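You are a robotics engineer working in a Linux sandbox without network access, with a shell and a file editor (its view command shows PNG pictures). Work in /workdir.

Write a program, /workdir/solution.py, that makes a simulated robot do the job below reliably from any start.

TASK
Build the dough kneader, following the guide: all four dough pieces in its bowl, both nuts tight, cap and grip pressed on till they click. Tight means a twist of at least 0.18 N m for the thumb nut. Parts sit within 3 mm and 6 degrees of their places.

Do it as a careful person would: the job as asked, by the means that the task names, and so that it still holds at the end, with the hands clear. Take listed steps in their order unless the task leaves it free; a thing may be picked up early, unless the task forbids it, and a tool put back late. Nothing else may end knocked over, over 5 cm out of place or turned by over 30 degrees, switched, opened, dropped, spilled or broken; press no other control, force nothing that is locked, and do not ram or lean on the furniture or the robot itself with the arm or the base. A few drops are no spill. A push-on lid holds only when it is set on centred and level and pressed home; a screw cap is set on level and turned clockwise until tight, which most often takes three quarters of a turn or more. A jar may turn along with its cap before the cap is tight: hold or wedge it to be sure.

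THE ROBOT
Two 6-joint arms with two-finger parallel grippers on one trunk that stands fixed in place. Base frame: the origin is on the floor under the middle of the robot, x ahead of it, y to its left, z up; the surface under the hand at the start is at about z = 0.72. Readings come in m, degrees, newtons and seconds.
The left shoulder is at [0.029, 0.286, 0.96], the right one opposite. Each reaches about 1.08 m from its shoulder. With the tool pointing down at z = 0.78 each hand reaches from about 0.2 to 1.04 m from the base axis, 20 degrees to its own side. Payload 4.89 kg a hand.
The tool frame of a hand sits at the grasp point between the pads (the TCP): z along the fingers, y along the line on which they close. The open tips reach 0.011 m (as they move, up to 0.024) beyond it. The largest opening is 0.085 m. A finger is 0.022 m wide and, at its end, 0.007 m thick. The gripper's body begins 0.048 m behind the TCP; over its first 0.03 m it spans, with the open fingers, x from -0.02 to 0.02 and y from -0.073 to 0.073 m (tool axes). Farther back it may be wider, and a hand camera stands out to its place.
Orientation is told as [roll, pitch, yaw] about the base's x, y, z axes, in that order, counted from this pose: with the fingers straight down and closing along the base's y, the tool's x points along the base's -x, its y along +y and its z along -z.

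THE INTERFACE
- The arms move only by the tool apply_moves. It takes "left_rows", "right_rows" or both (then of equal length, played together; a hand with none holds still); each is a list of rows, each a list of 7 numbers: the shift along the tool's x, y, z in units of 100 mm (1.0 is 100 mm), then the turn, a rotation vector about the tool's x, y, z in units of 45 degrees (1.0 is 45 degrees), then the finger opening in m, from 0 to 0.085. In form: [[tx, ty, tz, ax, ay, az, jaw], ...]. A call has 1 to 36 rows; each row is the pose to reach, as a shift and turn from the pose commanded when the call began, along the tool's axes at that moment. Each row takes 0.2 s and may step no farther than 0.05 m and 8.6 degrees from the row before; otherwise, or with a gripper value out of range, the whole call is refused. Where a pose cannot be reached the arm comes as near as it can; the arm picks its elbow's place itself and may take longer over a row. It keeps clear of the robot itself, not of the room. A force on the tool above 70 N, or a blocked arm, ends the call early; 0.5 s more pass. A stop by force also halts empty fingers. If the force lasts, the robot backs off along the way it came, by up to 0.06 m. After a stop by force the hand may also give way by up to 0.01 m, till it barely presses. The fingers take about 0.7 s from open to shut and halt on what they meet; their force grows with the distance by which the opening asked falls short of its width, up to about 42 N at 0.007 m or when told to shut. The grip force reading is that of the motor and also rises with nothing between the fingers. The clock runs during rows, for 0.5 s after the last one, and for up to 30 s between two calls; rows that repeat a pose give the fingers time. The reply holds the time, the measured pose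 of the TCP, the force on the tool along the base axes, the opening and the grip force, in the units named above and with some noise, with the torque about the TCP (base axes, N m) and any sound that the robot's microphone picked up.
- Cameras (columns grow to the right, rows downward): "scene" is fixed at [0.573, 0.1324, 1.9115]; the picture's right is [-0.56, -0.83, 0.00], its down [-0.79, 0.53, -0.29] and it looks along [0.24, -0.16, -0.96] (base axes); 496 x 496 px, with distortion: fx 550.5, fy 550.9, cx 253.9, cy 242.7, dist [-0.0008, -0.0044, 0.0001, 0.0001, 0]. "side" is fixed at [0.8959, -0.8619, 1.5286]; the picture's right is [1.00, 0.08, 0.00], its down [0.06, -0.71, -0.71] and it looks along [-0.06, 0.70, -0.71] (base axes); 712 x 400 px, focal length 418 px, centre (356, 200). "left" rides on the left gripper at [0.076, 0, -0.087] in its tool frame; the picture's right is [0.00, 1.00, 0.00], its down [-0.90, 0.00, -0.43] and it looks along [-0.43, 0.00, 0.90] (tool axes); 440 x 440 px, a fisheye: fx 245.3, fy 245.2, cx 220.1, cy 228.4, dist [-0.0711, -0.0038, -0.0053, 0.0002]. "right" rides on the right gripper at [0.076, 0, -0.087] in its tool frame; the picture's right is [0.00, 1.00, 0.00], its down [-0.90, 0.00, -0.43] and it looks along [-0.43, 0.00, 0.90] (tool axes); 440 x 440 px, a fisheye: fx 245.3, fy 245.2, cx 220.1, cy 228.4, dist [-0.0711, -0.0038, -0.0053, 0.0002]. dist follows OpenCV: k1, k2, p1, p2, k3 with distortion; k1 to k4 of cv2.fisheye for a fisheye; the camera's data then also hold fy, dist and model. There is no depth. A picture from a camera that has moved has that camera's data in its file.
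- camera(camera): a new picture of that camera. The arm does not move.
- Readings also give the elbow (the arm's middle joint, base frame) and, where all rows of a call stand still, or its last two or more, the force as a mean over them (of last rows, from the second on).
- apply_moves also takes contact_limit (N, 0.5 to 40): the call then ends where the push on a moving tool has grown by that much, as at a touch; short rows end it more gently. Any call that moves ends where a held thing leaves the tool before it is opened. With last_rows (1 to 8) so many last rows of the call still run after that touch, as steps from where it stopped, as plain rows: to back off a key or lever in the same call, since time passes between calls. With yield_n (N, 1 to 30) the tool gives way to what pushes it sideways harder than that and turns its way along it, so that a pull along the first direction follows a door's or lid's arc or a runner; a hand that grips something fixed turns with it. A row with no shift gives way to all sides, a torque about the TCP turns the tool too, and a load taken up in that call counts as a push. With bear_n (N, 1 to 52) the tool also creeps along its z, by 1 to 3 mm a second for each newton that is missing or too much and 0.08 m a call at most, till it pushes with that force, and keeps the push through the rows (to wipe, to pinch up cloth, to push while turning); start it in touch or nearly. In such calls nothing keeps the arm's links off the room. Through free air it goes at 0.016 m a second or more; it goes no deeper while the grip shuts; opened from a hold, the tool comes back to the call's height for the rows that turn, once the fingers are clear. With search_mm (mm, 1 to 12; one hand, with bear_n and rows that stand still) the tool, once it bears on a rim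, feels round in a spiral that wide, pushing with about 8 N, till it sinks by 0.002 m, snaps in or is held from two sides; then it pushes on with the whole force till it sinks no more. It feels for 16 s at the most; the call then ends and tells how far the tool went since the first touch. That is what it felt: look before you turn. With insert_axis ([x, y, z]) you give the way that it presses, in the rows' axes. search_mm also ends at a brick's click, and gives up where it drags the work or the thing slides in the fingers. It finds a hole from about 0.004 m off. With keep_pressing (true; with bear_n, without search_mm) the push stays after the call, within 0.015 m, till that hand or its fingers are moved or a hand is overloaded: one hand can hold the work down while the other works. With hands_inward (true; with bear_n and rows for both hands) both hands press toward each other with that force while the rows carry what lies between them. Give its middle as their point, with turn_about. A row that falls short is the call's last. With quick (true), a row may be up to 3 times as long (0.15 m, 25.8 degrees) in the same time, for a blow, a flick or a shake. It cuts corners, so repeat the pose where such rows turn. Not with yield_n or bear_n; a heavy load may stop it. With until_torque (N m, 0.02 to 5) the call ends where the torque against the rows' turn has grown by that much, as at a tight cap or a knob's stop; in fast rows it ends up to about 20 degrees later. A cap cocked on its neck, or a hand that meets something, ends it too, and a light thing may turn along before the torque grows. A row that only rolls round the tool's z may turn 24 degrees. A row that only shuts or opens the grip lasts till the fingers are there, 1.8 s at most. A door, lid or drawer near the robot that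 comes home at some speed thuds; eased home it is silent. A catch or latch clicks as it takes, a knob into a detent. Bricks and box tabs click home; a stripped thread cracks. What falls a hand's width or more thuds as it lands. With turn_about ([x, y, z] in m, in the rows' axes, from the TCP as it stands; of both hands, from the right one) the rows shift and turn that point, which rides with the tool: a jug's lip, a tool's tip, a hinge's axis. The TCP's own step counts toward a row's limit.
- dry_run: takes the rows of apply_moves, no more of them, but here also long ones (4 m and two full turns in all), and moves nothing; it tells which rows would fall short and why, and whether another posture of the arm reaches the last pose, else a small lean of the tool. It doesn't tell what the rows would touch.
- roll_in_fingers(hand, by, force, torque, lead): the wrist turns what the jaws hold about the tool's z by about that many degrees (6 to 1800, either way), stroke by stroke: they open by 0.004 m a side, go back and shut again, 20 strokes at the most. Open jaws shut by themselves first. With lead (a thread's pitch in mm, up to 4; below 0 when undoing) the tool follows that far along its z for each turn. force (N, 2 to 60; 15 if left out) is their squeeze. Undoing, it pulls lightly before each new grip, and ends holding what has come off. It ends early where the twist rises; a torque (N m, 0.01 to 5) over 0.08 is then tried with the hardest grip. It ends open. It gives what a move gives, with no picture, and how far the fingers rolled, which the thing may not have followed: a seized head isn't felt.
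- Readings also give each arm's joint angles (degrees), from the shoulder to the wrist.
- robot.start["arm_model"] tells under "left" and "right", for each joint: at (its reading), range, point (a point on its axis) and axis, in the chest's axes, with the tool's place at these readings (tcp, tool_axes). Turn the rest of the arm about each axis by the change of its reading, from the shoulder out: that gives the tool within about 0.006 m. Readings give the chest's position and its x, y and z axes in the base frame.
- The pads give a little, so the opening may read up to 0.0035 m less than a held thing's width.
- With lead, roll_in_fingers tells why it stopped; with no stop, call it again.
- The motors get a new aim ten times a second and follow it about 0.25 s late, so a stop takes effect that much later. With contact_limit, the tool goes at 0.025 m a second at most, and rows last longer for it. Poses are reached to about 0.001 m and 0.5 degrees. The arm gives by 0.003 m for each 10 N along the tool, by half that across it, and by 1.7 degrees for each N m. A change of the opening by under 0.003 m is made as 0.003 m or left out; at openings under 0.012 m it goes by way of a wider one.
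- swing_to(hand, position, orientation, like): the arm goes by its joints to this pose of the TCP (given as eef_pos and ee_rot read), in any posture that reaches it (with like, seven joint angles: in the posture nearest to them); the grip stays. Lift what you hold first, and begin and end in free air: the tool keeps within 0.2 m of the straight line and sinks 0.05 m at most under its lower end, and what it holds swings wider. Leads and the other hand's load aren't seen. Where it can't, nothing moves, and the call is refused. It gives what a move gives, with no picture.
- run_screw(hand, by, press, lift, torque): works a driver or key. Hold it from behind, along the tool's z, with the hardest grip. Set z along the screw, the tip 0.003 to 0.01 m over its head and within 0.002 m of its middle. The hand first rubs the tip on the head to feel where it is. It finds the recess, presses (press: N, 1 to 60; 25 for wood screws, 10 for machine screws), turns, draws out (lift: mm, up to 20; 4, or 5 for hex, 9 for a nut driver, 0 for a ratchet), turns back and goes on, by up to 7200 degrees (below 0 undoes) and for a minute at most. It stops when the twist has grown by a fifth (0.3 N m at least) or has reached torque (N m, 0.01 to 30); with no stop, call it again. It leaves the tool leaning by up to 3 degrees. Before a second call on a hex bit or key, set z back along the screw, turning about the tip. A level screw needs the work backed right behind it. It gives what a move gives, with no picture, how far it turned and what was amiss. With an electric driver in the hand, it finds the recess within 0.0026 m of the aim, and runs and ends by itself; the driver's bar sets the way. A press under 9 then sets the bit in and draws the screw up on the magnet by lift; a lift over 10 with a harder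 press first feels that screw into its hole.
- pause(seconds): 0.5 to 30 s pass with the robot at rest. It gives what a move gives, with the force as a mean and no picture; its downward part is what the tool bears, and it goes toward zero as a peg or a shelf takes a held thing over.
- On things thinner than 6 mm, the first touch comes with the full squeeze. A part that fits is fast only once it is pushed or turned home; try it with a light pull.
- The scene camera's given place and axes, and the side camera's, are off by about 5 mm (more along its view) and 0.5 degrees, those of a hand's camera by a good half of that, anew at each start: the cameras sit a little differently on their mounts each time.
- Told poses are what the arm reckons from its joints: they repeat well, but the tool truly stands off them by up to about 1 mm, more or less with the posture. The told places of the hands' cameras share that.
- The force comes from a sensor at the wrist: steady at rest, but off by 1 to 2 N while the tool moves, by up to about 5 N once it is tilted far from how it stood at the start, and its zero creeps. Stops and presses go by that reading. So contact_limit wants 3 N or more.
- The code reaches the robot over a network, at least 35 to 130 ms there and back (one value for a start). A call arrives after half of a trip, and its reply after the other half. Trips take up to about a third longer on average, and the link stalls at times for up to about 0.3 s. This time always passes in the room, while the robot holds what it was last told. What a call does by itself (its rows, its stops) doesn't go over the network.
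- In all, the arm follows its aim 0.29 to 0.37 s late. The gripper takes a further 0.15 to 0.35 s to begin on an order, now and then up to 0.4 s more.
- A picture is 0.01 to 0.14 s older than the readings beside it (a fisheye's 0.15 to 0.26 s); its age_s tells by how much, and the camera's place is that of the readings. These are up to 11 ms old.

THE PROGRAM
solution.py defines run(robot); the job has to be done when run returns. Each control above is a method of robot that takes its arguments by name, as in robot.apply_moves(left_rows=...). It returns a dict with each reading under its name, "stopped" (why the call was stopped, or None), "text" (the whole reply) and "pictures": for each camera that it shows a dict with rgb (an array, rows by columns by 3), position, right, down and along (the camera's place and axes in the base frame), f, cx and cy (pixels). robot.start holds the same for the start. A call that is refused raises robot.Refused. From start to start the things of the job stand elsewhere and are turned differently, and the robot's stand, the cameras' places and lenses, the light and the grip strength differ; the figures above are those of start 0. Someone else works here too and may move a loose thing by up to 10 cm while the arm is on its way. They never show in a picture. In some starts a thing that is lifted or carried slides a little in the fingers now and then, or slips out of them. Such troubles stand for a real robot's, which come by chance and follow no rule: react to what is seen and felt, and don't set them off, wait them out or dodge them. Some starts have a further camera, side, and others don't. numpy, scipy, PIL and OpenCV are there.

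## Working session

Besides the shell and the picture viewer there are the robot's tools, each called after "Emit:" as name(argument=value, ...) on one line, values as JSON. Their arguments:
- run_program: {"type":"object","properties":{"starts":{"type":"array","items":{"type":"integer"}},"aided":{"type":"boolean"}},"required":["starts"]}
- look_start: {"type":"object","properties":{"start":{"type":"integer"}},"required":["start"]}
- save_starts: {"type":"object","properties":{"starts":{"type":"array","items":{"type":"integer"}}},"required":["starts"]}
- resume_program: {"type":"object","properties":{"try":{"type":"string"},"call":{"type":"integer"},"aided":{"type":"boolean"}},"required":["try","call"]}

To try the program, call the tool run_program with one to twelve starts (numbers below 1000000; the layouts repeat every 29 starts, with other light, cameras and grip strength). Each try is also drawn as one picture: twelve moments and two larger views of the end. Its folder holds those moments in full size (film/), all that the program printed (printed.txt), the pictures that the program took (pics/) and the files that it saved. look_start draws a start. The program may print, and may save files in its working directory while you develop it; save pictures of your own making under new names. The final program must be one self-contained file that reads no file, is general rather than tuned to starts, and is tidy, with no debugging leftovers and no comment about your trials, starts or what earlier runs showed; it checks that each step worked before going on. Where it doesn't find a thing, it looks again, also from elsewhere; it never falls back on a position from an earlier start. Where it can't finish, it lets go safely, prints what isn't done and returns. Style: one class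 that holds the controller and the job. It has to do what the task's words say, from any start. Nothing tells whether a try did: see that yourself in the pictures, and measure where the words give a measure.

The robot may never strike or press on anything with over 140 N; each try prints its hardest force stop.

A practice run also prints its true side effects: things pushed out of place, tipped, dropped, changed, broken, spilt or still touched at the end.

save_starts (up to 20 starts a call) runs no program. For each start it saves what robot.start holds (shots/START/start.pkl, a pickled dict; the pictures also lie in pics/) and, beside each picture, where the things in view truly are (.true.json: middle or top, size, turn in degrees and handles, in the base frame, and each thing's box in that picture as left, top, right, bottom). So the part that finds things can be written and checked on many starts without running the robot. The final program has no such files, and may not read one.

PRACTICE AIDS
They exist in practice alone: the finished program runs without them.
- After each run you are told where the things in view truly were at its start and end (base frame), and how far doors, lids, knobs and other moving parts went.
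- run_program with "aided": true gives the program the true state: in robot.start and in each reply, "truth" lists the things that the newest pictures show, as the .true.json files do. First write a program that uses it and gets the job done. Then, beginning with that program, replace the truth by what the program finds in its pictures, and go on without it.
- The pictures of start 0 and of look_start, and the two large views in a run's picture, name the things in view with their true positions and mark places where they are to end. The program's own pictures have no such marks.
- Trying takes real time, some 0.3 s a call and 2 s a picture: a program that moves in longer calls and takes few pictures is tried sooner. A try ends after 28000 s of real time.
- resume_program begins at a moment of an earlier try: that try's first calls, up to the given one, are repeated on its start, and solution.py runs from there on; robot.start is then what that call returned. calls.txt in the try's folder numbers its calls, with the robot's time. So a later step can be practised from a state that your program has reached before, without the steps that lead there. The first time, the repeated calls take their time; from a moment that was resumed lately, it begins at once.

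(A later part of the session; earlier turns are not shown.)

```bash
cd /workdir; sed -n 1,430p src/e_ctl.py
```

```text
# ---------------------------------------------------------------- the controller and the job

WIDE_OPEN = 0.085
GUIDE_ORDER = ("bowl", "paddle", "dough", "bar", "nut", "bush", "crank", "cap", "grip")
SEARCH_ORDER = ("base", "bowl", "bar", "paddle", *["dough"] * 4, "crank", "nut", "nut", "bush", "cap", "grip")
WORK_AREA = (-0.36, -0.58), (0.27, 0.58)
TABLE_AREA = (-0.39, -0.68), (0.32, 0.68)
NUT_TORQUE, THREAD_PITCH = 0.26, 1.25
NUT_OPENING = PINCHES["nut"][0].width + FINGER_PLAY
MOST_FALL = 5 * MM
MOST_SLIDE = 5 * MM
# The turn about its x that lays a part on its side, and turns about its x and y from which it falls upright.
LYING = {"paddle": 96, "bar": 90, "crank": 90, "nut": 90, "bush": 90, "cap": 90, "grip": 86}
LEANING = {"paddle": [(6, 0), (-6, 0)], "bar": [(50, 0), (-50, 0)], "crank": [(45, 0), (-45, 0), (0, 60), (0, -60)]}


def seating(parent, height, entry, slack, slant):
    return SimpleNamespace(parent=parent, height=height * MM, entry=entry * MM, slack=slack * MM, slant=slant)


# The part that centres each part; in mm, its seat's height over the base's foot, from how much higher it is
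# led in and how much higher it may rest before it is made fast; and how far off its axis the tool may point.
SEATINGS = {
    "bowl": seating("base", 20, 8, 3, 30), "paddle": seating("bowl", 24, 16, 3, 30),
    "bar": seating("base", 114, 46, 3, 15), "nut": seating("base", 126, 12, 9.5, 0),
    "bush": seating("bar", 115, 45, 3, 15), "crank": seating("bush", 136.6, 24, 3, 15),
    "cap": seating("bush", 152.5, 8, 4, 15), "grip": seating("crank", 151, 21, 7, 15),
}
FASTENED = ("nut", "cap", "grip")
FIRM = ("bowl", "paddle", "bar", "bush", "crank")


class Setback(Exception):
    """A step went wrong in a way that calls for a new look and another try."""


class KneaderBuilder:
    def __init__(self, robot):
        self.robot = robot
        self.readings = dict(robot.start)
        self.opening = {hand: WIDE_OPEN for hand in HANDS}
        self.mounts = {hand: make_mount() for hand in HANDS}
        self.parked = set()
        self.active = HANDS[0]
        self.board = None
        self.first_views = []
        self.ground = WARY_GROUND
        self.things = [make_thing(kind, np.eye(4), lost=True) for kind in SEARCH_ORDER]
        self.held = None
        self.in_hand = np.eye(4)
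        self.pinch_width = 0.0
        self.clicked = False

    # ------------------------------------------------------------ readings and plain moves

    def call(self, control, **arguments):
        try:
            reply = getattr(self.robot, control)(**arguments)
        except self.robot.Refused as refusal:
            raise Setback(f"{control} was refused: {refusal}") from refusal
        self.readings.update(reply)
        sounds = " ".join(line for line in reply["text"].splitlines() if line.startswith("heard"))
        self.clicked |= "snap" in sounds or "click" in sounds
        if "pop" in sounds:
            self.part("cap").fast = self.part("cap").done = False
        return reply

    def tool(self, hand):
        axes = Rotation.from_euler("xyz", self.readings[hand + "_ee_rot"], degrees=True).as_matrix()
        return frame(self.readings[hand + "_eef_pos"], axes) @ TOOL_DOWN

    def joints(self, hand):
        return np.delete(self.readings[hand + "_joint angles"], 2)

    def width(self, hand):
        return self.readings[hand + "_gripper_width"]

    def finger_forces(self, hand, count):
        """The latest reading of the grip's force, which is noisy, and further ones as they are needed."""
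        yield self.readings[hand + "_finger_force"]
        for _ in range(count - 1):
            yield self.call("pause", seconds=0.5)[hand + "_finger_force"]

    def follow(self, hand, poses, **options):
        """Takes the tool through these poses. Returns why it was stopped, if it was."""
        for first in range(0, len(poses), 36):
            steps = inverse(self.tool(hand)) @ np.array(poses[first:first + 36])
            rows = [[*(step[:3, 3] / 0.1), *(rotation_vector(step) / 45), self.opening[hand]] for step in steps]
            stopped = self.call("apply_moves", **{hand + "_rows": np.round(rows, 5).tolist()}, **options)["stopped"]
            if self.held and not self.holding(hand):
                self.held.pose, self.held.lost, self.held = self.tool(hand) @ self.in_hand, True, None
                raise Setback("the part slipped out of the fingers")
            if stopped:
                return stopped
        return None

    def line(self, hand, goal, step=0.02, **options):
        start = self.tool(hand)
        way, swing = goal[:3, 3] - start[:3, 3], rotation_vector(inverse(start) @ goal)
        count = int(max(np.linalg.norm(way) / step, np.linalg.norm(swing) / 5)) + 1
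        poses = [frame(k / count * way) @ start @ turn(swing, k / count) for k in range(1, count + 1)]
        return self.follow(hand, poses + [goal], **options)

    def ease(self, hand, goal, step=5 * MM, limit=5):
        """A slow move that is to meet nothing."""
        if self.line(hand, goal, step, contact_limit=limit):
            raise Setback("something is in the hand's way")

    def stand(self, hand, rows, **options):
        return self.follow(hand, [self.tool(hand)] * rows, **options)

    def set_fingers(self, hand, opening):
        self.opening[hand] = float(opening)
        self.stand(hand, 4)

    def holding(self, hand):
        if self.held.kind == "dough":
            return any(force > 0.25 for force in self.finger_forces(hand, 6))
        return abs(self.width(hand) - self.pinch_width) < 3.2 * MM

    def picture(self, hand):
        picture = self.call("camera", camera=hand)["pictures"][hand]
        return make_view(picture, self.tool(hand), self.width(hand), self.mounts[hand])

    # ------------------------------------------------------------ travel

    def parts(self, kind):
        return [thing for thing in self.things if thing.kind == kind]

    def part(self, kind):
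        return self.parts(kind)[0]

    def others(self, *left_out):
        """The things whose places are known."""
        left_out = (self.held, *left_out, *(self.assembly() if self.part("base").lost else ()))
        return [thing for thing in self.things if not thing.lost and not any(thing is other for other in left_out)]

    def assembly(self):
        """The parts that have been put on the base."""
        return [thing for thing in self.things if thing.placed]

    def relief(self, *left_out):
        """What stands about. As long as a tall part's place is not known, it may stand anywhere."""
        found = {thing.kind for thing in self.things if not thing.lost}
        ground = self.ground if {"base", "bowl", "paddle"} <= found else np.maximum(self.ground, 0.15)
        return make_relief(self.board, ground, self.others(*left_out))

    def bulk(self, hand):
        """Points of the gripper and of what it holds, in the tool's frame."""
        if self.held:
            return np.concatenate([hand_points(self.width(hand)), carry(self.in_hand, self.held.shape.cloud[::3])])
        return hand_points(self.width(hand), self.opening[hand])

    def cross(self, hand, goal):
        poses = route(hand, self.joints(hand), arm_joints(hand, goal), self.bulk(hand), self.relief())
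        if poses is None:
            raise Setback("there is no free way for the arm")
        self.go_along(hand, poses)

    def go_along(self, hand, poses):
        for first in range(0, len(poses), 20):
            stopped = self.follow(hand, poses[first:first + 20] + poses[-1:] * 2 * (first + 20 >= len(poses)))
            if stopped:
                raise Setback(stopped)

    def park(self, hand):
        if hand not in self.parked:
            self.opening[hand] = WIDE_OPEN
            self.cross(hand, shift(0.45, -0.52 * arm_side(hand)[0], 1.05) @ TOOL_DOWN)
            self.parked.add(hand)

    def travel(self, hand, goal):
        """Takes the tool over whatever stands in the way to the goal, or to the nearest free air above it."""
        self.park(OTHER[hand])
        self.parked.discard(hand)
        self.active = hand
        self.cross(hand, goal)

    # ------------------------------------------------------------ looking

    def close_views(self, hand, thing, count=3, slants=(15, 30, 45)):
        """Pictures of a thing from near by, and from as different sides as the arm can reach."""
        self.opening[hand] = WIDE_OPEN
        target, relief, rest = centre(thing), self.relief(), self.relief(thing)
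        choices = []
        for farther in (0, 0.04, 0.08, 0.14):
            distance = 0.15 + 1.1 * thing.shape.radius + farther
            for choice in viewpoints(hand, target, distance, self.bulk(hand), relief, slants):
                ray = target - np.arange(thing.shape.radius, distance, 0.004)[:, None] * choice.sight
                choice.flaw = 200 * farther + 100 * (headroom(rest, rest.near, ray) < 0)
                choice.flaw += 0.04 * np.abs(choice.joints - self.joints(hand)).max()
                choices.append(choice)
            if sum(choice.flaw < 100 for choice in choices) > 40:
                break
        if not choices:
            raise Setback("there is no place to look from")
        chosen = [min(choices, key=lambda choice: choice.flaw + abs(angle_between(choice.sight, -Z) - 40) / 3)]
        while len(chosen) < count:
            chosen.append(max(choices, key=lambda choice: min(
                55, *(angle_between(choice.sight, other.sight) for other in chosen)) - choice.flaw))
        chosen.sort(key=lambda choice: choice.joints[5])
        if abs(chosen[-1].joints[5] - self.joints(hand)[5]) < abs(chosen[0].joints[5] - self.joints(hand)[5]):
            chosen.reverse()
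        views = []
        for choice in chosen:
            self.travel(hand, choice.tool)
            views.append(self.picture(hand))
        return views

    def high_views(self, stops):
        """Pictures from above of places on the board's map, given as (x, y, the side to look from)."""
        views, relief = [], self.relief()
        for hand in (OTHER[self.active], self.active):
            for x, y, side in stops:
                target, azimuth = carry(self.board.pose, np.array([x, y, 0])), heading(self.board.pose[:3, 0]) + side
                if nearer_hand(target) == hand:
                    self.opening[hand] = WIDE_OPEN
                    choices = viewpoints(hand, target, 0.31, self.bulk(hand), relief, (15, 25, 35, 45))
                    if choices:
                        best = max(choices, key=lambda c: np.cos(np.radians(c.azimuth - azimuth)) - 1.5 * c.sight[2])
                        self.travel(hand, best.tool)
                        views.append(self.picture(hand))
        return views

    def survey(self, twist=0):
        """Pictures of the whole work area, each place from two sides."""
        stops = []
        for column, y in enumerate(np.linspace(0.42, -0.42, 5)):
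            way = 1 if column % 2 else -1
            stops += [(x, y, side * way + twist) for x, side in ((0.08, 45), (0.08, -45), (-0.18, -90), (-0.18, 120))[::way]]
        return self.high_views(stops)

    def find_parts(self):
        """Finds the board, calibrates the hands' cameras on it, and finds the parts."""
        self.board = find_board([
            make_view(picture, self.tool(name), self.width(name)) if name in HANDS else make_view(picture)
            for name, picture in self.readings["pictures"].items()])
        views = self.first_views = self.survey()
        level = np.eye(6)[:, [0, 1, 5]]
        fit(self.board, views, (12, 8, 5), freedom=level)
        for mount in self.mounts.values():
            own = [view for view in views if view.mount is mount]
            if own:
                calibrate(make_thing("board", self.board.pose), own, (8, 5, 3, 2, 1.5, 1))
        fit(self.board, views, (3, 2, 1), freedom=level)
        self.take_stock(views)
        return True

    def take_stock(self, views):
        """Searches the pictures for all parts that lie loose."""
        mosaic = make_mosaic(self.board, views, *WORK_AREA)
        for thing in self.things:
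            thing.lost |= not (thing.placed or thing.done)
        for kind in dict.fromkeys(SEARCH_ORDER):
            missing = [thing for thing in self.parts(kind) if thing.lost]
            finds = search(mosaic, kind, self.others(), len(missing) + 6) if missing else []
            for thing, find in zip(missing, finds):
                self.note_pose(thing, find.pose)
                thing.match, thing.lost = find.match, False

    def note_pose(self, thing, pose):
        """The base takes its parts along. It looks the same when turned half round."""
        if thing.kind == "base":
            pose = pose @ turn(Z, 180 * (pose[:3, 0] @ thing.pose[:3, 0] < 0))
            for part in self.assembly():
                part.pose = pose @ inverse(thing.pose) @ part.pose
        thing.pose = pose

    def follow_assembly(self, hand, views, doubtful=None):
        """Measures the base and its parts anew, as this hand sees them: first as one body, then one by one."""
        base = self.part("base")
        firm = [thing for thing in self.assembly() if thing.kind in FIRM and thing is not doubtful]
        seen = fit(double(base), views, (5, 3, 2), self.others(base, *firm), give=(0.003, 0.005), riders=map(double, firm))
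        if seen.match < LEAST_MATCH:
            base.lost = True
            raise Setback("the base is not where it was")
        self.note_pose(base, seen.pose)
        base.hand = hand
        for thing in (base, *firm):
            give = (0.001, 0.003 if thing is base else 0.03)
            seen = fit(double(thing), views, (2, 1.5, 1), self.others(thing), give=give)
            if seen.match > LEAST_MATCH:
                thing.pose = seen.pose

    def inspect(self, hand, thing):
        """Measures a thing from near by. Tells whether it is there; where the fingers missed it, that takes more."""
        if thing.placed and thing.kind == "dough":
            return self.count_dough(hand, thing)
        views = self.close_views(hand, thing)
        if thing.placed:
            self.follow_assembly(hand, views, thing)
        guesses, others = [thing.pose, *(() if thing.placed else poses_near(thing))], self.others(thing)
        seen = best_fit([make_thing(thing.kind, pose) for pose in guesses], views, others)
        twins = [centre(other) for other in others if other.kind == thing.kind]
        if seen.match < thing.least_match + 0.07 * count_near(seen, thing.missed) or count_near(seen, twins):
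            return False
        if seen.match > 0.45 and thing.kind != "dough" and not thing.placed:
            calibrate(seen, views, (1.5, 1), others)
        self.note_pose(thing, settled(seen, thing.placed))
        thing.match, thing.hand = seen.match, hand
        return True

    def count_dough(self, hand, newest):
        """Looks into the bowl, and tells whether this piece is there besides those put in before."""
        bowl = self.part("bowl")
        views = self.close_views(hand, bowl, slants=(5, 15))
        self.follow_assembly(hand, views)
        pieces = [piece for piece in self.parts("dough") if piece.done] + [newest]
        guesses = [make_thing("dough", bowl.pose @ turn(Z, yaw) @ shift(0.039, 0, 0.004)) for yaw in range(0, 360, 20)]
        finds = [fit(guess, views, (7, 4, 3), self.others(*pieces), np.eye(6)[:, :3]) for guess in guesses]
        finds = [find for find in finds if find.match > (0.4 if newest.placed else 0.5)]
        finds = distinct(sorted(finds, key=lambda find: -find.score), 0.034)
        if len(finds) < len(pieces):
            return False
        for piece, find in zip(pieces, finds):
            piece.pose, piece.hand, piece.placed, piece.lost = find.pose, hand, True, False
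        return True

    def locate(self, thing):
        """Measures a thing where it should be, else looks round that place and then everywhere, also for fainter outlines."""
        hand = thing.hand if thing.placed and thing.hand and thing.kind not in FASTENED else nearer_hand(centre(thing))
        if not thing.lost and self.inspect(hand, thing):
            return
        thing.lost, thing.placed, thing.fast = True, False, False
        x, y = np.clip(carry(inverse(self.board.pose), centre(thing))[:2], (-0.25, -0.47), (0.12, 0.47))
        around = [(x + 0.05 * np.cos(np.radians(a)), y + 0.05 * np.sin(np.radians(a)), a) for a in (-135, -45, 45, 135)]
        in_vain = list(thing.missed)
        for twist in (None, 0, 30, -50):
            if twist is None:
                views, area = self.high_views(around), ((x - 0.19, y - 0.19), (x + 0.19, y + 0.19))
            else:
                views, area = self.survey(twist), TABLE_AREA
            mosaic, earlier = (make_mosaic(self.board, pictures, *area) for pictures in (views, self.first_views))
            finds = search(mosaic, thing.kind, self.others(), 12, earlier)
            for find in sorted(finds, key=lambda find: -find.rating * 0.3 ** count_near(find, in_vain))[:3]:
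                self.note_pose(thing, find.pose)
                thing.lost = False
                if self.inspect(nearer_hand(centre(thing)), thing):
                    return
                thing.lost = True
                in_vain.append(centre(find))
            if self.find_on_seat(thing):
                return
            thing.least_match = max(thing.least_match - 0.03, 0.25)
        raise LookupError(f"the {thing.kind} is not to be found")

    def find_on_seat(self, thing):
        """Tells whether a part that was on its way to its place has dropped into it."""
        base = self.part("base")
        if base.lost or not thing.tried or thing is not self.next_part():
            return False
        hand = nearer_hand(centre(base))
        if thing.kind == "dough":
            return self.count_dough(hand, thing)
        for seat in self.seats(thing)[::len(YAWS)]:
            thing.pose, thing.lost, thing.placed = seat @ shift(0, 0, SEATINGS[thing.kind].slack / 2), False, True
            if self.inspect(hand, thing):
                return True
            thing.lost, thing.placed = True, False
        return False

    def glance(self, view, thing, riders=(), covers=()):
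        """Makes sure by a single picture that the thing, with its riders, is still in its place.

        Such an alarm is not raised twice running, since the thing has then just been measured anew.
        """
        seen = fit(double(thing), [view], (4, 2), (*covers, *self.others(thing, *riders)), np.eye(6)[:, [0, 1, 5]],
                   riders=map(double, riders))
        moved = seen.match < 0.78 * thing.least_match or np.linalg.norm(centre(seen) - centre(thing)) > 4.5 * MM
        thing.alarmed = moved and not thing.alarmed
        if thing.alarmed:
            thing.hand = None
            raise Setback(f"the {thing.kind} seems to have moved")

    def check_hold(self, hand, at_base=False):
        """Sees whether the part has slid or swung between the pads, and whether the base has stayed where it was."""
        views, tool = [self.picture(hand)], self.tool(hand)
        if self.held.kind != "dough":
            sliding = np.kron(np.eye(2), tool[:3, :3])[:, [0, 2, 4]]
            down = unit(tool[:3, [0, 2]] @ -tool[2, [0, 2]])
            guesses = [make_thing(self.held.kind, frame(slide * MM * down) @ tool @ self.in_hand) for slide in (0, 0, 3, 6, 10)]
            still = fit(guesses[0], views, (2, 1), freedom=sliding, give=(0.0002, 0.003))
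            slid = max((fit(guess, views, (5, 3, 2, 1), freedom=sliding, give=(0.002, 0.1)) for guess in guesses[1:]),
                       key=lambda guess: guess.match)
            if slid.match > max(still.match + 0.06, LEAST_MATCH):
                self.in_hand = inverse(tool) @ slid.pose
        if at_base:
            firm = [thing for thing in self.assembly() if thing.kind in FIRM]
            self.glance(views[0], self.part("base"), firm, [make_thing(self.held.kind, tool @ self.in_hand)])

    # ------------------------------------------------------------ where the parts belong

    def seats(self, part):
        """The poses in which the part sits in its place."""
        base, rule = self.part("base").pose, SEATINGS[part.kind]
        parent = inverse(base) @ self.part(rule.parent).pose
        spots, yaws = [parent[:3, 3]], YAWS
        if part.kind == "nut":
            taken = [carry(inverse(base), centre(nut))[0] for nut in self.others(part) if nut.kind == "nut" and nut.placed]
            spots = [x * MM * X for x in (-POST_X, POST_X) if not any(x * other > 0 for other in taken)]
        elif part.kind == "grip":
            spots = [carry(parent, np.array([CRANK_PIN_X, 0, 30]) * MM)]
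        elif part.kind in ("paddle", "bar"):
            yaws = (0, 180)
        elif part.kind == "crank":
            blades = heading((inverse(base) @ self.part("paddle").pose)[:3, 0])
            yaws = (blades, blades + 180)
        return np.array([base @ shift(x, y, rule.height) @ turn(Z, yaw) for x, y, _ in spots for yaw in yaws])

    def misfit(self, part, pose):
        """By how much a pose of the part lies beside its seat and above it, and leans or is turned against it."""
        errors = [inverse(seat) @ pose for seat in self.seats(part)]
        error = min(errors, key=lambda e: np.linalg.norm(e[:3, 3]) + 1e-4 * np.linalg.norm(rotation_vector(e)))
        turned = abs(heading(error[:3, 0])) if part.kind in ("paddle", "bar") else 0
        return np.hypot(*error[:2, 3]), error[2, 3], max(lean(error), turned)

    def in_place(self, part):
        """Whether the part is seen on its seat. One that was felt or heard to take is allowed more for the seeing."""
        if part.kind == "dough":
            x, y, z = carry(inverse(self.part("bowl").pose), centre(part))
            return part.placed and np.hypot(x, y) < 0.065 and 0 < z < 0.07
        beside, above, askew = np.array(self.misfit(part, part.pose)) / (2 if part.fast else 1)
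        rule = SEATINGS[part.kind]
        return beside < 2.6 * MM and abs(above) < rule.slack and askew < (5 if part.kind in ("paddle", "bar") else 10)

    def plan_fitting(self, hand, part, relief):
        """A grasp that brings the part straight to its place, or None."""
        if part.kind == "dough":
```

```bash
cd /workdir; sed -n 430,860p src/e_ctl.py
```

```text
        if part.kind == "dough":
            return self.plan_dough(hand, part, relief)
        seats, rule = self.seats(part), SEATINGS[part.kind]
        pins = (seats @ [CRANK_PIN_X * MM, 0, 0, 1])[:, :3]
        costs = -100 * reach_to(OTHER[nearer_hand(centre(self.part("base")))], pins) if part.kind == "crank" else 0
        return choose_transfer(hand, part, relief, seats, costs, rule.slant, rise=rule.entry + 0.012)

    def plan_dough(self, hand, dough, relief):
        """A grasp of the dough, and the lowest pose to let it go in over a free quarter of the bowl."""
        transfer = choose_transfer(hand, dough, relief, dough.pose[None], most_gap=np.inf)
        if not transfer:
            return None
        paddle = aligned(self.part("paddle").pose, Z)
        there = [centre(other) for other in self.others(dough) if other.kind == "dough" and other.placed]
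        quarters = [paddle @ turn(Z, yaw) @ shift(0.04, 0, 0.017) for yaw in (45, 135, 225, 315)]
        quarters.sort(key=lambda quarter: -min([1] + [np.linalg.norm(quarter[:3, 3] - other) for other in there]))
        leans = [turn(Z, way) @ turn(Y, tilt) @ turn(Z, yaw) for tilt in (0, 10, 20, 30)
                 for way in ((-60, -30, 0, 30, 60) if tilt else (0,)) for yaw in YAWS]
        pinched = frame(-carry(inverse(transfer.grasp), dough.shape.centre))
        tools = np.array([quarter @ swing @ TOOL_DOWN @ pinched for quarter in quarters[:4 - len(there)] for swing in leans])
        room = working_room(transfer.width)
        lifts = np.array([LEAST_GAP - headroom(relief, relief.near, carry(tool, room)) for tool in tools]).clip(0)
        tools[:, 2, 3] += lifts
        costs = awkwardness(hand, tools, 0.08) + np.where(lifts > 0.045, np.inf, lifts / (4 * MM))
        if np.isinf(costs.min()):
            return None
        transfer.goal = tools[costs.argmin()] @ inverse(transfer.grasp)
        return transfer

    def plan_staging(self, hand, part, relief):
        """A grasp that brings the part to a free spot near the hand that is to fit it, or None.

        It is stood upright if that can be, else laid so that it can be stood up next, else left as it lies.
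        """
        taker = nearer_hand(centre(self.part("base")))
        spots = free_spots(relief, part, hand, taker)
        if not spots:
            return None

        def bring(mover, thing, rests, suits=None):
            goals = np.concatenate([laid_out(spots, rest) for rest in rests])
            costs = np.tile(np.repeat(np.arange(len(spots)), len(YAWS)), len(rests))
            return choose_transfer(mover, thing, relief, goals, costs, most_gap=MOST_FALL, suits=suits)

        def stand_up(mover, thing):
            leans = LEANING.get(part.kind, []) if lean(thing.pose) > 45 else []
            return bring(mover, thing, [resting(part.kind, *turns, 0) for turns in [(0, 0), *leans]])

        transfer = stand_up(hand, part)
        if not transfer and part.kind in LYING:
            rest = resting(part.kind, LYING[part.kind], 0, 0)
            lying = laid_out(spots, rest)
            can_stand_up = functools.cache(lambda index: stand_up(taker, make_thing(part.kind, lying[index])))
            spins = (0, 45, 90, 135) if part.kind in ROUND else (0, 180)
            transfer = bring(hand, part, [lowered(make_thing(part.kind, rest @ turn(Z, spin))) for spin in spins],
                             lambda index: can_stand_up(index % len(lying)))
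        return transfer or bring(hand, part, [lowered(part)])

    # ------------------------------------------------------------ handling

    def approach(self, hand, thing, goal):
        """Goes to a pose close to a thing, with a last look to see that it still lies there."""
        self.travel(hand, goal)
        self.glance(self.picture(hand), thing)
        self.ease(hand, goal)

    def pick(self, hand, part, transfer):
        grasp, goal, self.pinch_width = transfer.grasp, part.pose @ transfer.grasp, transfer.width
        self.opening[hand] = transfer.width + FINGER_PLAY
        before = goal @ shift(0, 0, -standoff(part.kind, grasp, transfer.width))
        part.tried.append(goal)
        self.approach(hand, part, before)
        self.ease(hand, goal @ shift(0, 0, -2 * MM), 4 * MM)
        self.line(hand, goal, MM, contact_limit=3)
        if part.kind == "dough":
            self.squeeze_softly(hand)
        else:
            self.set_fingers(hand, 0)
        self.in_hand = inverse(self.tool(hand)) @ part.pose
        self.in_hand[1, 3] = inverse(grasp)[1, 3]
        self.held, part.placed, part.fast = part, False, False
        if not self.holding(hand):
            self.held = None
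            part.missed.append(centre(part))
            self.set_fingers(hand, transfer.width + FINGER_PLAY)
            self.line(hand, before, 0.01)
            raise Setback(f"the fingers missed the {part.kind}")
        self.ease(hand, shift(0, 0, 0.015) @ self.tool(hand), limit=20)

    def squeeze_softly(self, hand):
        """Closes the fingers just into the dough, each time in one go: in small steps they would overshoot."""
        wide = self.opening[hand]
        for opening in np.arange(38.2, 31, -0.9):
            if self.opening[hand] != wide:
                self.set_fingers(hand, wide)
            self.set_fingers(hand, opening * MM)
            if np.mean(list(self.finger_forces(hand, 4))) > 0.65:
                break

    def tool_for(self, pose):
        return pose @ inverse(self.in_hand)

    def let_go(self, hand, placed):
        part, self.held = self.held, None
        part.pose, part.placed, part.hand = self.tool(hand) @ self.in_hand, placed, hand
        self.set_fingers(hand, self.pinch_width + FINGER_PLAY)
        back = min(standoff(part.kind, inverse(self.in_hand), self.pinch_width), 0.035)
        self.line(hand, self.tool(hand) @ shift(0, 0, -back), 0.007)

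    def set_down(self, hand, goal, placed=False):
        self.travel(hand, self.tool_for(shift(0, 0, 0.02) @ goal))
        self.check_hold(hand, at_base=placed)
        self.ease(hand, self.tool_for(shift(0, 0, 0.02) @ goal))
        if not self.line(hand, self.tool_for(shift(0, 0, 4 * MM) @ goal), 3 * MM, contact_limit=4):
            self.line(hand, self.tool_for(goal), MM, contact_limit=3)
        self.let_go(hand, placed)

    def bear_down(self, hand, force, **options):
        axis = self.tool(hand)[:3, :3].T @ -self.part("base").pose[:3, 2]
        self.stand(hand, 12, bear_n=force, insert_axis=np.round(axis, 4).tolist(), **options)

    def insert(self, hand, seat):
        """Lowers the held part onto its seat, and feels for the way in where it stops short."""
        part, rule = self.held, SEATINGS[self.held.kind]

        def over(height):
            return self.tool_for(seat @ shift(0, 0, height))

        def height():
            return (inverse(seat) @ self.tool(hand) @ self.in_hand)[2, 3]

        self.travel(hand, over(rule.entry + 0.015))
        self.check_hold(hand, at_base=True)
        self.ease(hand, over(rule.entry + 0.015))
        self.clicked = False
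        if not self.line(hand, over(rule.entry + 0.004), 3 * MM, contact_limit=4):
            self.line(hand, over(-3 * MM), 1.5 * MM, contact_limit=4)
        if height() > rule.slack and part.kind != "nut":
            self.check_hold(hand)
        for allowance in (0, MOST_SLIDE, MOST_SLIDE):
            if height() > rule.slack + allowance:
                self.bear_down(hand, 8, search_mm=4)
        if height() > rule.slack + MOST_SLIDE:
            self.line(hand, over(rule.entry + 0.015), 4 * MM, contact_limit=15)
            raise Setback(f"the {part.kind} does not go onto its seat")
        if part.kind == "nut":
            self.held, part.placed, part.hand = None, True, hand
            self.tighten(hand, part, seat)
            return
        if part.kind == "cap" and not self.clicked:
            self.bear_down(hand, 26)
        self.relieve(hand)
        if part.kind == "crank":
            self.align_crank(hand)
        self.let_go(hand, placed=True)
        part.fast = self.clicked

    def align_crank(self, hand):
        """Turns the held crank, and the paddle with it, to lie along the bar."""
        crank, paddle = self.tool(hand) @ self.in_hand, self.part("paddle")
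        back = 90 - (heading((inverse(self.part("bar").pose) @ crank)[:3, 0]) + 90) % 180
        if abs(back) > 1:
            self.line(hand, self.tool_for(crank @ turn(Z, back)), MM, contact_limit=8)
            paddle.pose = paddle.pose @ turn(Z, back)

    def relieve(self, hand):
        """Takes the push off whatever the tool bears on."""
        push = self.readings[hand + "_ft_force"][2]
        if push > 4:
            self.line(hand, shift(0, 0, (push - 2) * 0.55 * MM) @ self.tool(hand), 2 * MM)

    def tighten(self, hand, nut, seat):
        """Turns the nut between the fingers till it takes the torque."""
        for _ in range(5):
            stopped = self.call("roll_in_fingers", hand=hand, by=720, lead=THREAD_PITCH, torque=NUT_TORQUE)["stopped"]
            nut.fast = "torque" in (stopped or "")
            nut.pose = self.tool(hand) @ self.in_hand
            if stopped or (inverse(seat) @ nut.pose)[2, 3] < -1.5 * MM:
                break
        self.set_fingers(hand, NUT_OPENING)
        self.line(hand, self.tool(hand) @ shift(0, 0, -0.025), 0.007)

    def poses_over(self, hand, part, height):
        """Upright tool poses whose fingertips are at this height on the part's axis, the handiest first."""
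        seat, opening = frame(part.pose[:3, 3], self.part("base").pose[:3, :3]), self.opening[hand]
        tools = np.array([seat @ turn(Z, yaw) @ shift(0, 0, height + fingertip(opening)) @ TOOL_DOWN for yaw in YAWS])
        relief, points = self.relief(part), hand_points(opening)
        lifts = np.array([lift_needed(hand, tool, points, relief) for tool in tools])
        costs = awkwardness(hand, tools, 0.02) + lifts / MM
        if np.isinf(costs.min()):
            raise Setback(f"the {part.kind} is out of reach")
        return tools[np.argsort(costs)[:np.isfinite(costs).sum()]]

    def come_down(self, hand, goal):
        self.travel(hand, goal @ shift(0, 0, -0.02))
        self.ease(hand, goal @ shift(0, 0, -0.02))
        self.ease(hand, goal, 3 * MM)

    def behind_crank(self):
        return unit(flat(-self.part("crank").pose[:3, 0]))

    def plan_steadying(self, hand, tools):
        """One of these poses for this hand, and a way for the other to hold the cap down meanwhile, if there is one."""
        helper, cap, relief = OTHER[hand], self.part("cap"), self.relief()
        self.park(helper)
        presses = press_aslant(helper, carry(cap.pose, top_of(cap) * Z) + 3 * MM * self.behind_crank(), relief)
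        for tool in tools:
            ends = arm_joints(hand, np.array([tool @ shift(0, 0, -0.02), tool @ shift(0, 0, 0.01)]))
            arm = np.concatenate([arm_hull(hand, joints, hand_points(0)) for joints in ends])
            way = reach_past(helper, self.joints(helper), presses, arm, relief)
            if way:
                return tool, way
        return tools[0], None

    @contextlib.contextmanager
    def steadying(self, hand, way):
        """Holds the cap down with this hand's shut fingers, since a push on the crank's end would pry it off.

        That push also leans the shaft over as far as its play allows, so it is drawn upright afterwards.
        """
        self.opening[hand] = 0.0
        self.parked.discard(hand)
        self.go_along(hand, way.poses)
        try:
            self.ease(hand, way.before)
            self.ease(hand, way.over)
            self.line(hand, shift(0, 0, -6 * MM) @ way.touch, 1.5 * MM, contact_limit=4)
            self.bear_down(hand, 45, keep_pressing=True)
            yield
            self.line(hand, frame(2 * MM * self.behind_crank()) @ self.tool(hand), 0.5 * MM)
        finally:
            self.relieve(hand)
            self.line(hand, way.over, 3 * MM)
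            self.line(hand, way.before, 0.01)
            self.go_along(hand, way.poses[::-1])
            self.parked.add(hand)

    def press_home(self, hand, part):
        """Presses on the part with the shut fingers till it clicks, or has borne more than such a fit ever takes."""
        self.opening[hand] = 0.0
        tools = self.poses_over(hand, part, top_of(part) + 3 * MM)
        goal, way = self.plan_steadying(hand, tools) if part.kind == "grip" else (tools[0], None)
        self.come_down(hand, goal)
        with self.steadying(OTHER[hand], way) if way else contextlib.nullcontext():
            self.clicked = False
            self.line(hand, goal @ shift(0, 0, 8 * MM), MM, contact_limit=4)
            for force in (16, 21, 26, 31, 37, 44, 52):
                if not self.clicked:
                    self.bear_down(hand, force)
            part.fast = self.clicked or self.readings[hand + "_ft_force"][2] > 46
            self.relieve(hand)
            self.line(hand, goal @ shift(0, 0, -0.015), 4 * MM)
            part.fast |= self.clicked

    def fasten(self, hand, part):
        """Makes a part fast that rests on its seat. A nut that has jammed on its way down is backed off first."""
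        if part.kind == "nut":
            self.opening[hand] = NUT_OPENING
            goal = self.poses_over(hand, part, 5 * MM)[0]
            self.come_down(hand, goal)
            self.in_hand = inverse(goal) @ part.pose
            if part.fast:
                self.call("roll_in_fingers", hand=hand, by=-720, lead=-THREAD_PITCH)
            self.tighten(hand, part, self.seats(part)[0])
        else:
            self.press_home(hand, part)

    def recover(self):
        """After a setback, puts what the hand still holds back where it was taken from."""
        if self.held:
            self.set_down(self.active, self.held.pose)

    # ------------------------------------------------------------ the steps of the guide

    def plan_pull(self, hand, base, near, far):
        """The shift of the base's far post that brings its stud into reach and sweeps aside the least."""
        pulls = []
        for way in (turn(Z, yaw)[:3, 0] for yaw in range(0, 360, 10)):
            for length in np.arange(0.01, 0.12, 0.005):
                if stud_within_reach(hand, far + length * way, 0.022):
                    swing = heading(far + length * way - near) - heading(far - near)
                    swept = [make_thing("base", frame(far + share * length * way) @ turn(Z, share * angle) @ frame(-far) @ base.pose)
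                             for share in (0.4, 0.8, 1.1) for angle in (0, (swing + 180) % 360 - 180)]
                    taken = widened(make_relief(self.board, FLOOR, swept).exact - FLOOR, 0.012) > 0
                    in_way = [thing for thing in self.others(base) if taken[footprint(self.board, thing)].any()]
                    cost = length + 2 * sum(thing.shape.radius for thing in in_way)
                    pulls.append(SimpleNamespace(post=far, way=length * way, swept=swept, in_way=in_way, cost=cost))
                    break
        if not pulls:
            raise Setback("the base is out of reach")
        return min(pulls, key=lambda pull: pull.cost)

    def pull_base(self, hand, base, pull):
        """Pinches a post near its foot, takes the weight off it and draws the base along by it."""
        opening = self.opening[hand] = 0.046
        room, relief, rest = working_room(opening - FINGER_PLAY), self.relief(), self.relief(base)
        tools = np.array([frame(pull.post + 0.05 * Z) @ turn(Z, way) @ turn(Y, 45) @ turn(Z, yaw) @ TOOL_DOWN @ shift(0, 0, -7 * MM)
                          for way in YAWS for yaw in (0, 180)])
        lifts = np.array([max(lift_needed(hand, tool, room, relief), lift_needed(hand, frame(pull.way) @ tool, room, rest))
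                          for tool in tools])
        costs = awkwardness(hand, tools) + np.where(lifts > 0.04, np.inf, lifts / (5 * MM))
        if np.isinf(costs.min()):
            raise Setback("there is no way to take hold of the base")
        tool = shift(0, 0, lifts[costs.argmin()]) @ tools[costs.argmin()]
        self.approach(hand, base, tool @ shift(0, 0, -0.05))
        self.ease(hand, tool, 4 * MM)
        self.set_fingers(hand, 0)
        if abs(self.width(hand) - 2 * POST_RADIUS * MM) < 3.2 * MM:
            self.line(hand, frame(3 * MM * Z) @ tool, MM, contact_limit=20)
            self.line(hand, frame(3 * MM * Z + pull.way) @ tool, 3 * MM, contact_limit=25)
            self.line(hand, shift(0, 0, tool[2, 3] - self.tool(hand)[2, 3]) @ self.tool(hand), MM)
        self.set_fingers(hand, opening)
        self.line(hand, self.tool(hand) @ shift(0, 0, -0.05), 0.007)
        base.pose, base.lost = frame(pull.way / 2) @ base.pose, True

    def set_up_base(self):
        """Works toward a base whose studs an upright hand can reach. Tells whether it can."""
        base = self.part("base")
        self.locate(base)
        hand = base.hand
        near, far = sorted(carry(base.pose, np.outer((-POST_X, POST_X), MM * X)), key=lambda post: reach_to(hand, post))
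        base.done = bool(self.assembly()) or stud_within_reach(hand, far, 0.012)
        if base.done:
            return True
        self.find_lost()
        pull = self.plan_pull(hand, base, near, far)
        for part in pull.in_way:
            self.locate(part)
            relief, crowded = self.relief(part), make_relief(self.board, self.ground, self.others(part) + pull.swept)
            goals = laid_out(free_spots(crowded, part, part.hand, hand), lowered(part))
            transfer = choose_transfer(part.hand, part, relief, goals, most_gap=MOST_FALL)
            if not transfer:
                raise Setback(f"the {part.kind} lies in the way of the base")
            self.pick(part.hand, part, transfer)
            self.set_down(part.hand, transfer.goal)
        self.pull_base(hand, base, pull)
        return False

    def find_lost(self):
        for thing in self.things:
            if thing.lost:
                self.locate(thing)

    def next_part(self):
        return next((part for kind in GUIDE_ORDER for part in self.parts(kind) if not part.done), None)

    def advance(self, part):
        """Looks at the part and brings it one step nearer to its place. Tells whether it is done."""
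        base, self.ground = self.part("base"), WARY_GROUND
        if (base.lost or not base.done) and not self.set_up_base():
            return False
        self.locate(part)
        hand = part.hand
        if self.in_place(part):
            part.placed = True
            part.done = part.kind not in FASTENED or part.fast
            if part.kind == "nut" and self.misfit(part, part.pose)[1] > 2.5 * MM:
                part.done = False
            if not part.done:
                self.fasten(hand, part)
                return False
            return True
        self.find_lost()
        for self.ground in (WARY_GROUND, BARE_GROUND):
            fitting = self.plan_fitting(hand, part, self.relief(part))
            if fitting and base.hand != hand:
                self.follow_assembly(hand, self.close_views(hand, base))
                fitting = self.plan_fitting(hand, part, self.relief(part))
            transfer = fitting or self.plan_staging(hand, part, self.relief(part))
            if transfer:
                break
        else:
            raise Setback(f"there is no way to take hold of the {part.kind}")
        self.pick(hand, part, transfer)
        if fitting and part.kind != "dough":
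            self.insert(hand, transfer.goal)
        else:
            self.set_down(hand, transfer.goal, placed=bool(fitting))
        return False

    def persist(self, step, *arguments):
        """Repeats a step till it tells that it is done. Where setbacks pile up, all loose parts are sought anew."""
        troubles, stale = ["it does not come to an end"], False
        for _ in range(14):
            try:
                self.recover()
                if stale and self.board:
                    stale = False
                    self.take_stock(self.survey())
                if step(*arguments):
                    return
            except Setback as setback:
                troubles.append(setback)
                stale = len(troubles) % 3 == 0
        raise Setback(troubles[-1])

    def withdraw(self):
        """Puts down what the hand still holds, and takes both hands clear."""
        with contextlib.suppress(Setback):
            self.recover()
        if self.held:
            hand, self.held = self.active, None
            self.line(hand, shift(0, 0, -0.3) @ self.tool(hand), 5 * MM, contact_limit=4)
            self.set_fingers(hand, self.pinch_width + FINGER_PLAY)
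        for hand in (self.active, OTHER[self.active]):
            with contextlib.suppress(Setback):
                self.park(hand)

    def run(self):
        try:
            self.persist(self.find_parts)
            self.persist(self.set_up_base)
            while part := self.next_part():
                self.persist(self.advance, part)
            print("The kneader is built.")
        except Exception as trouble:
            left = [part.kind for kind in ("base", *GUIDE_ORDER) for part in self.parts(kind) if not part.done]
            print(f"Not done: {', '.join(left)} ({trouble}).")
        finally:
            self.withdraw()


def run(robot):
    KneaderBuilder(robot).run()
```

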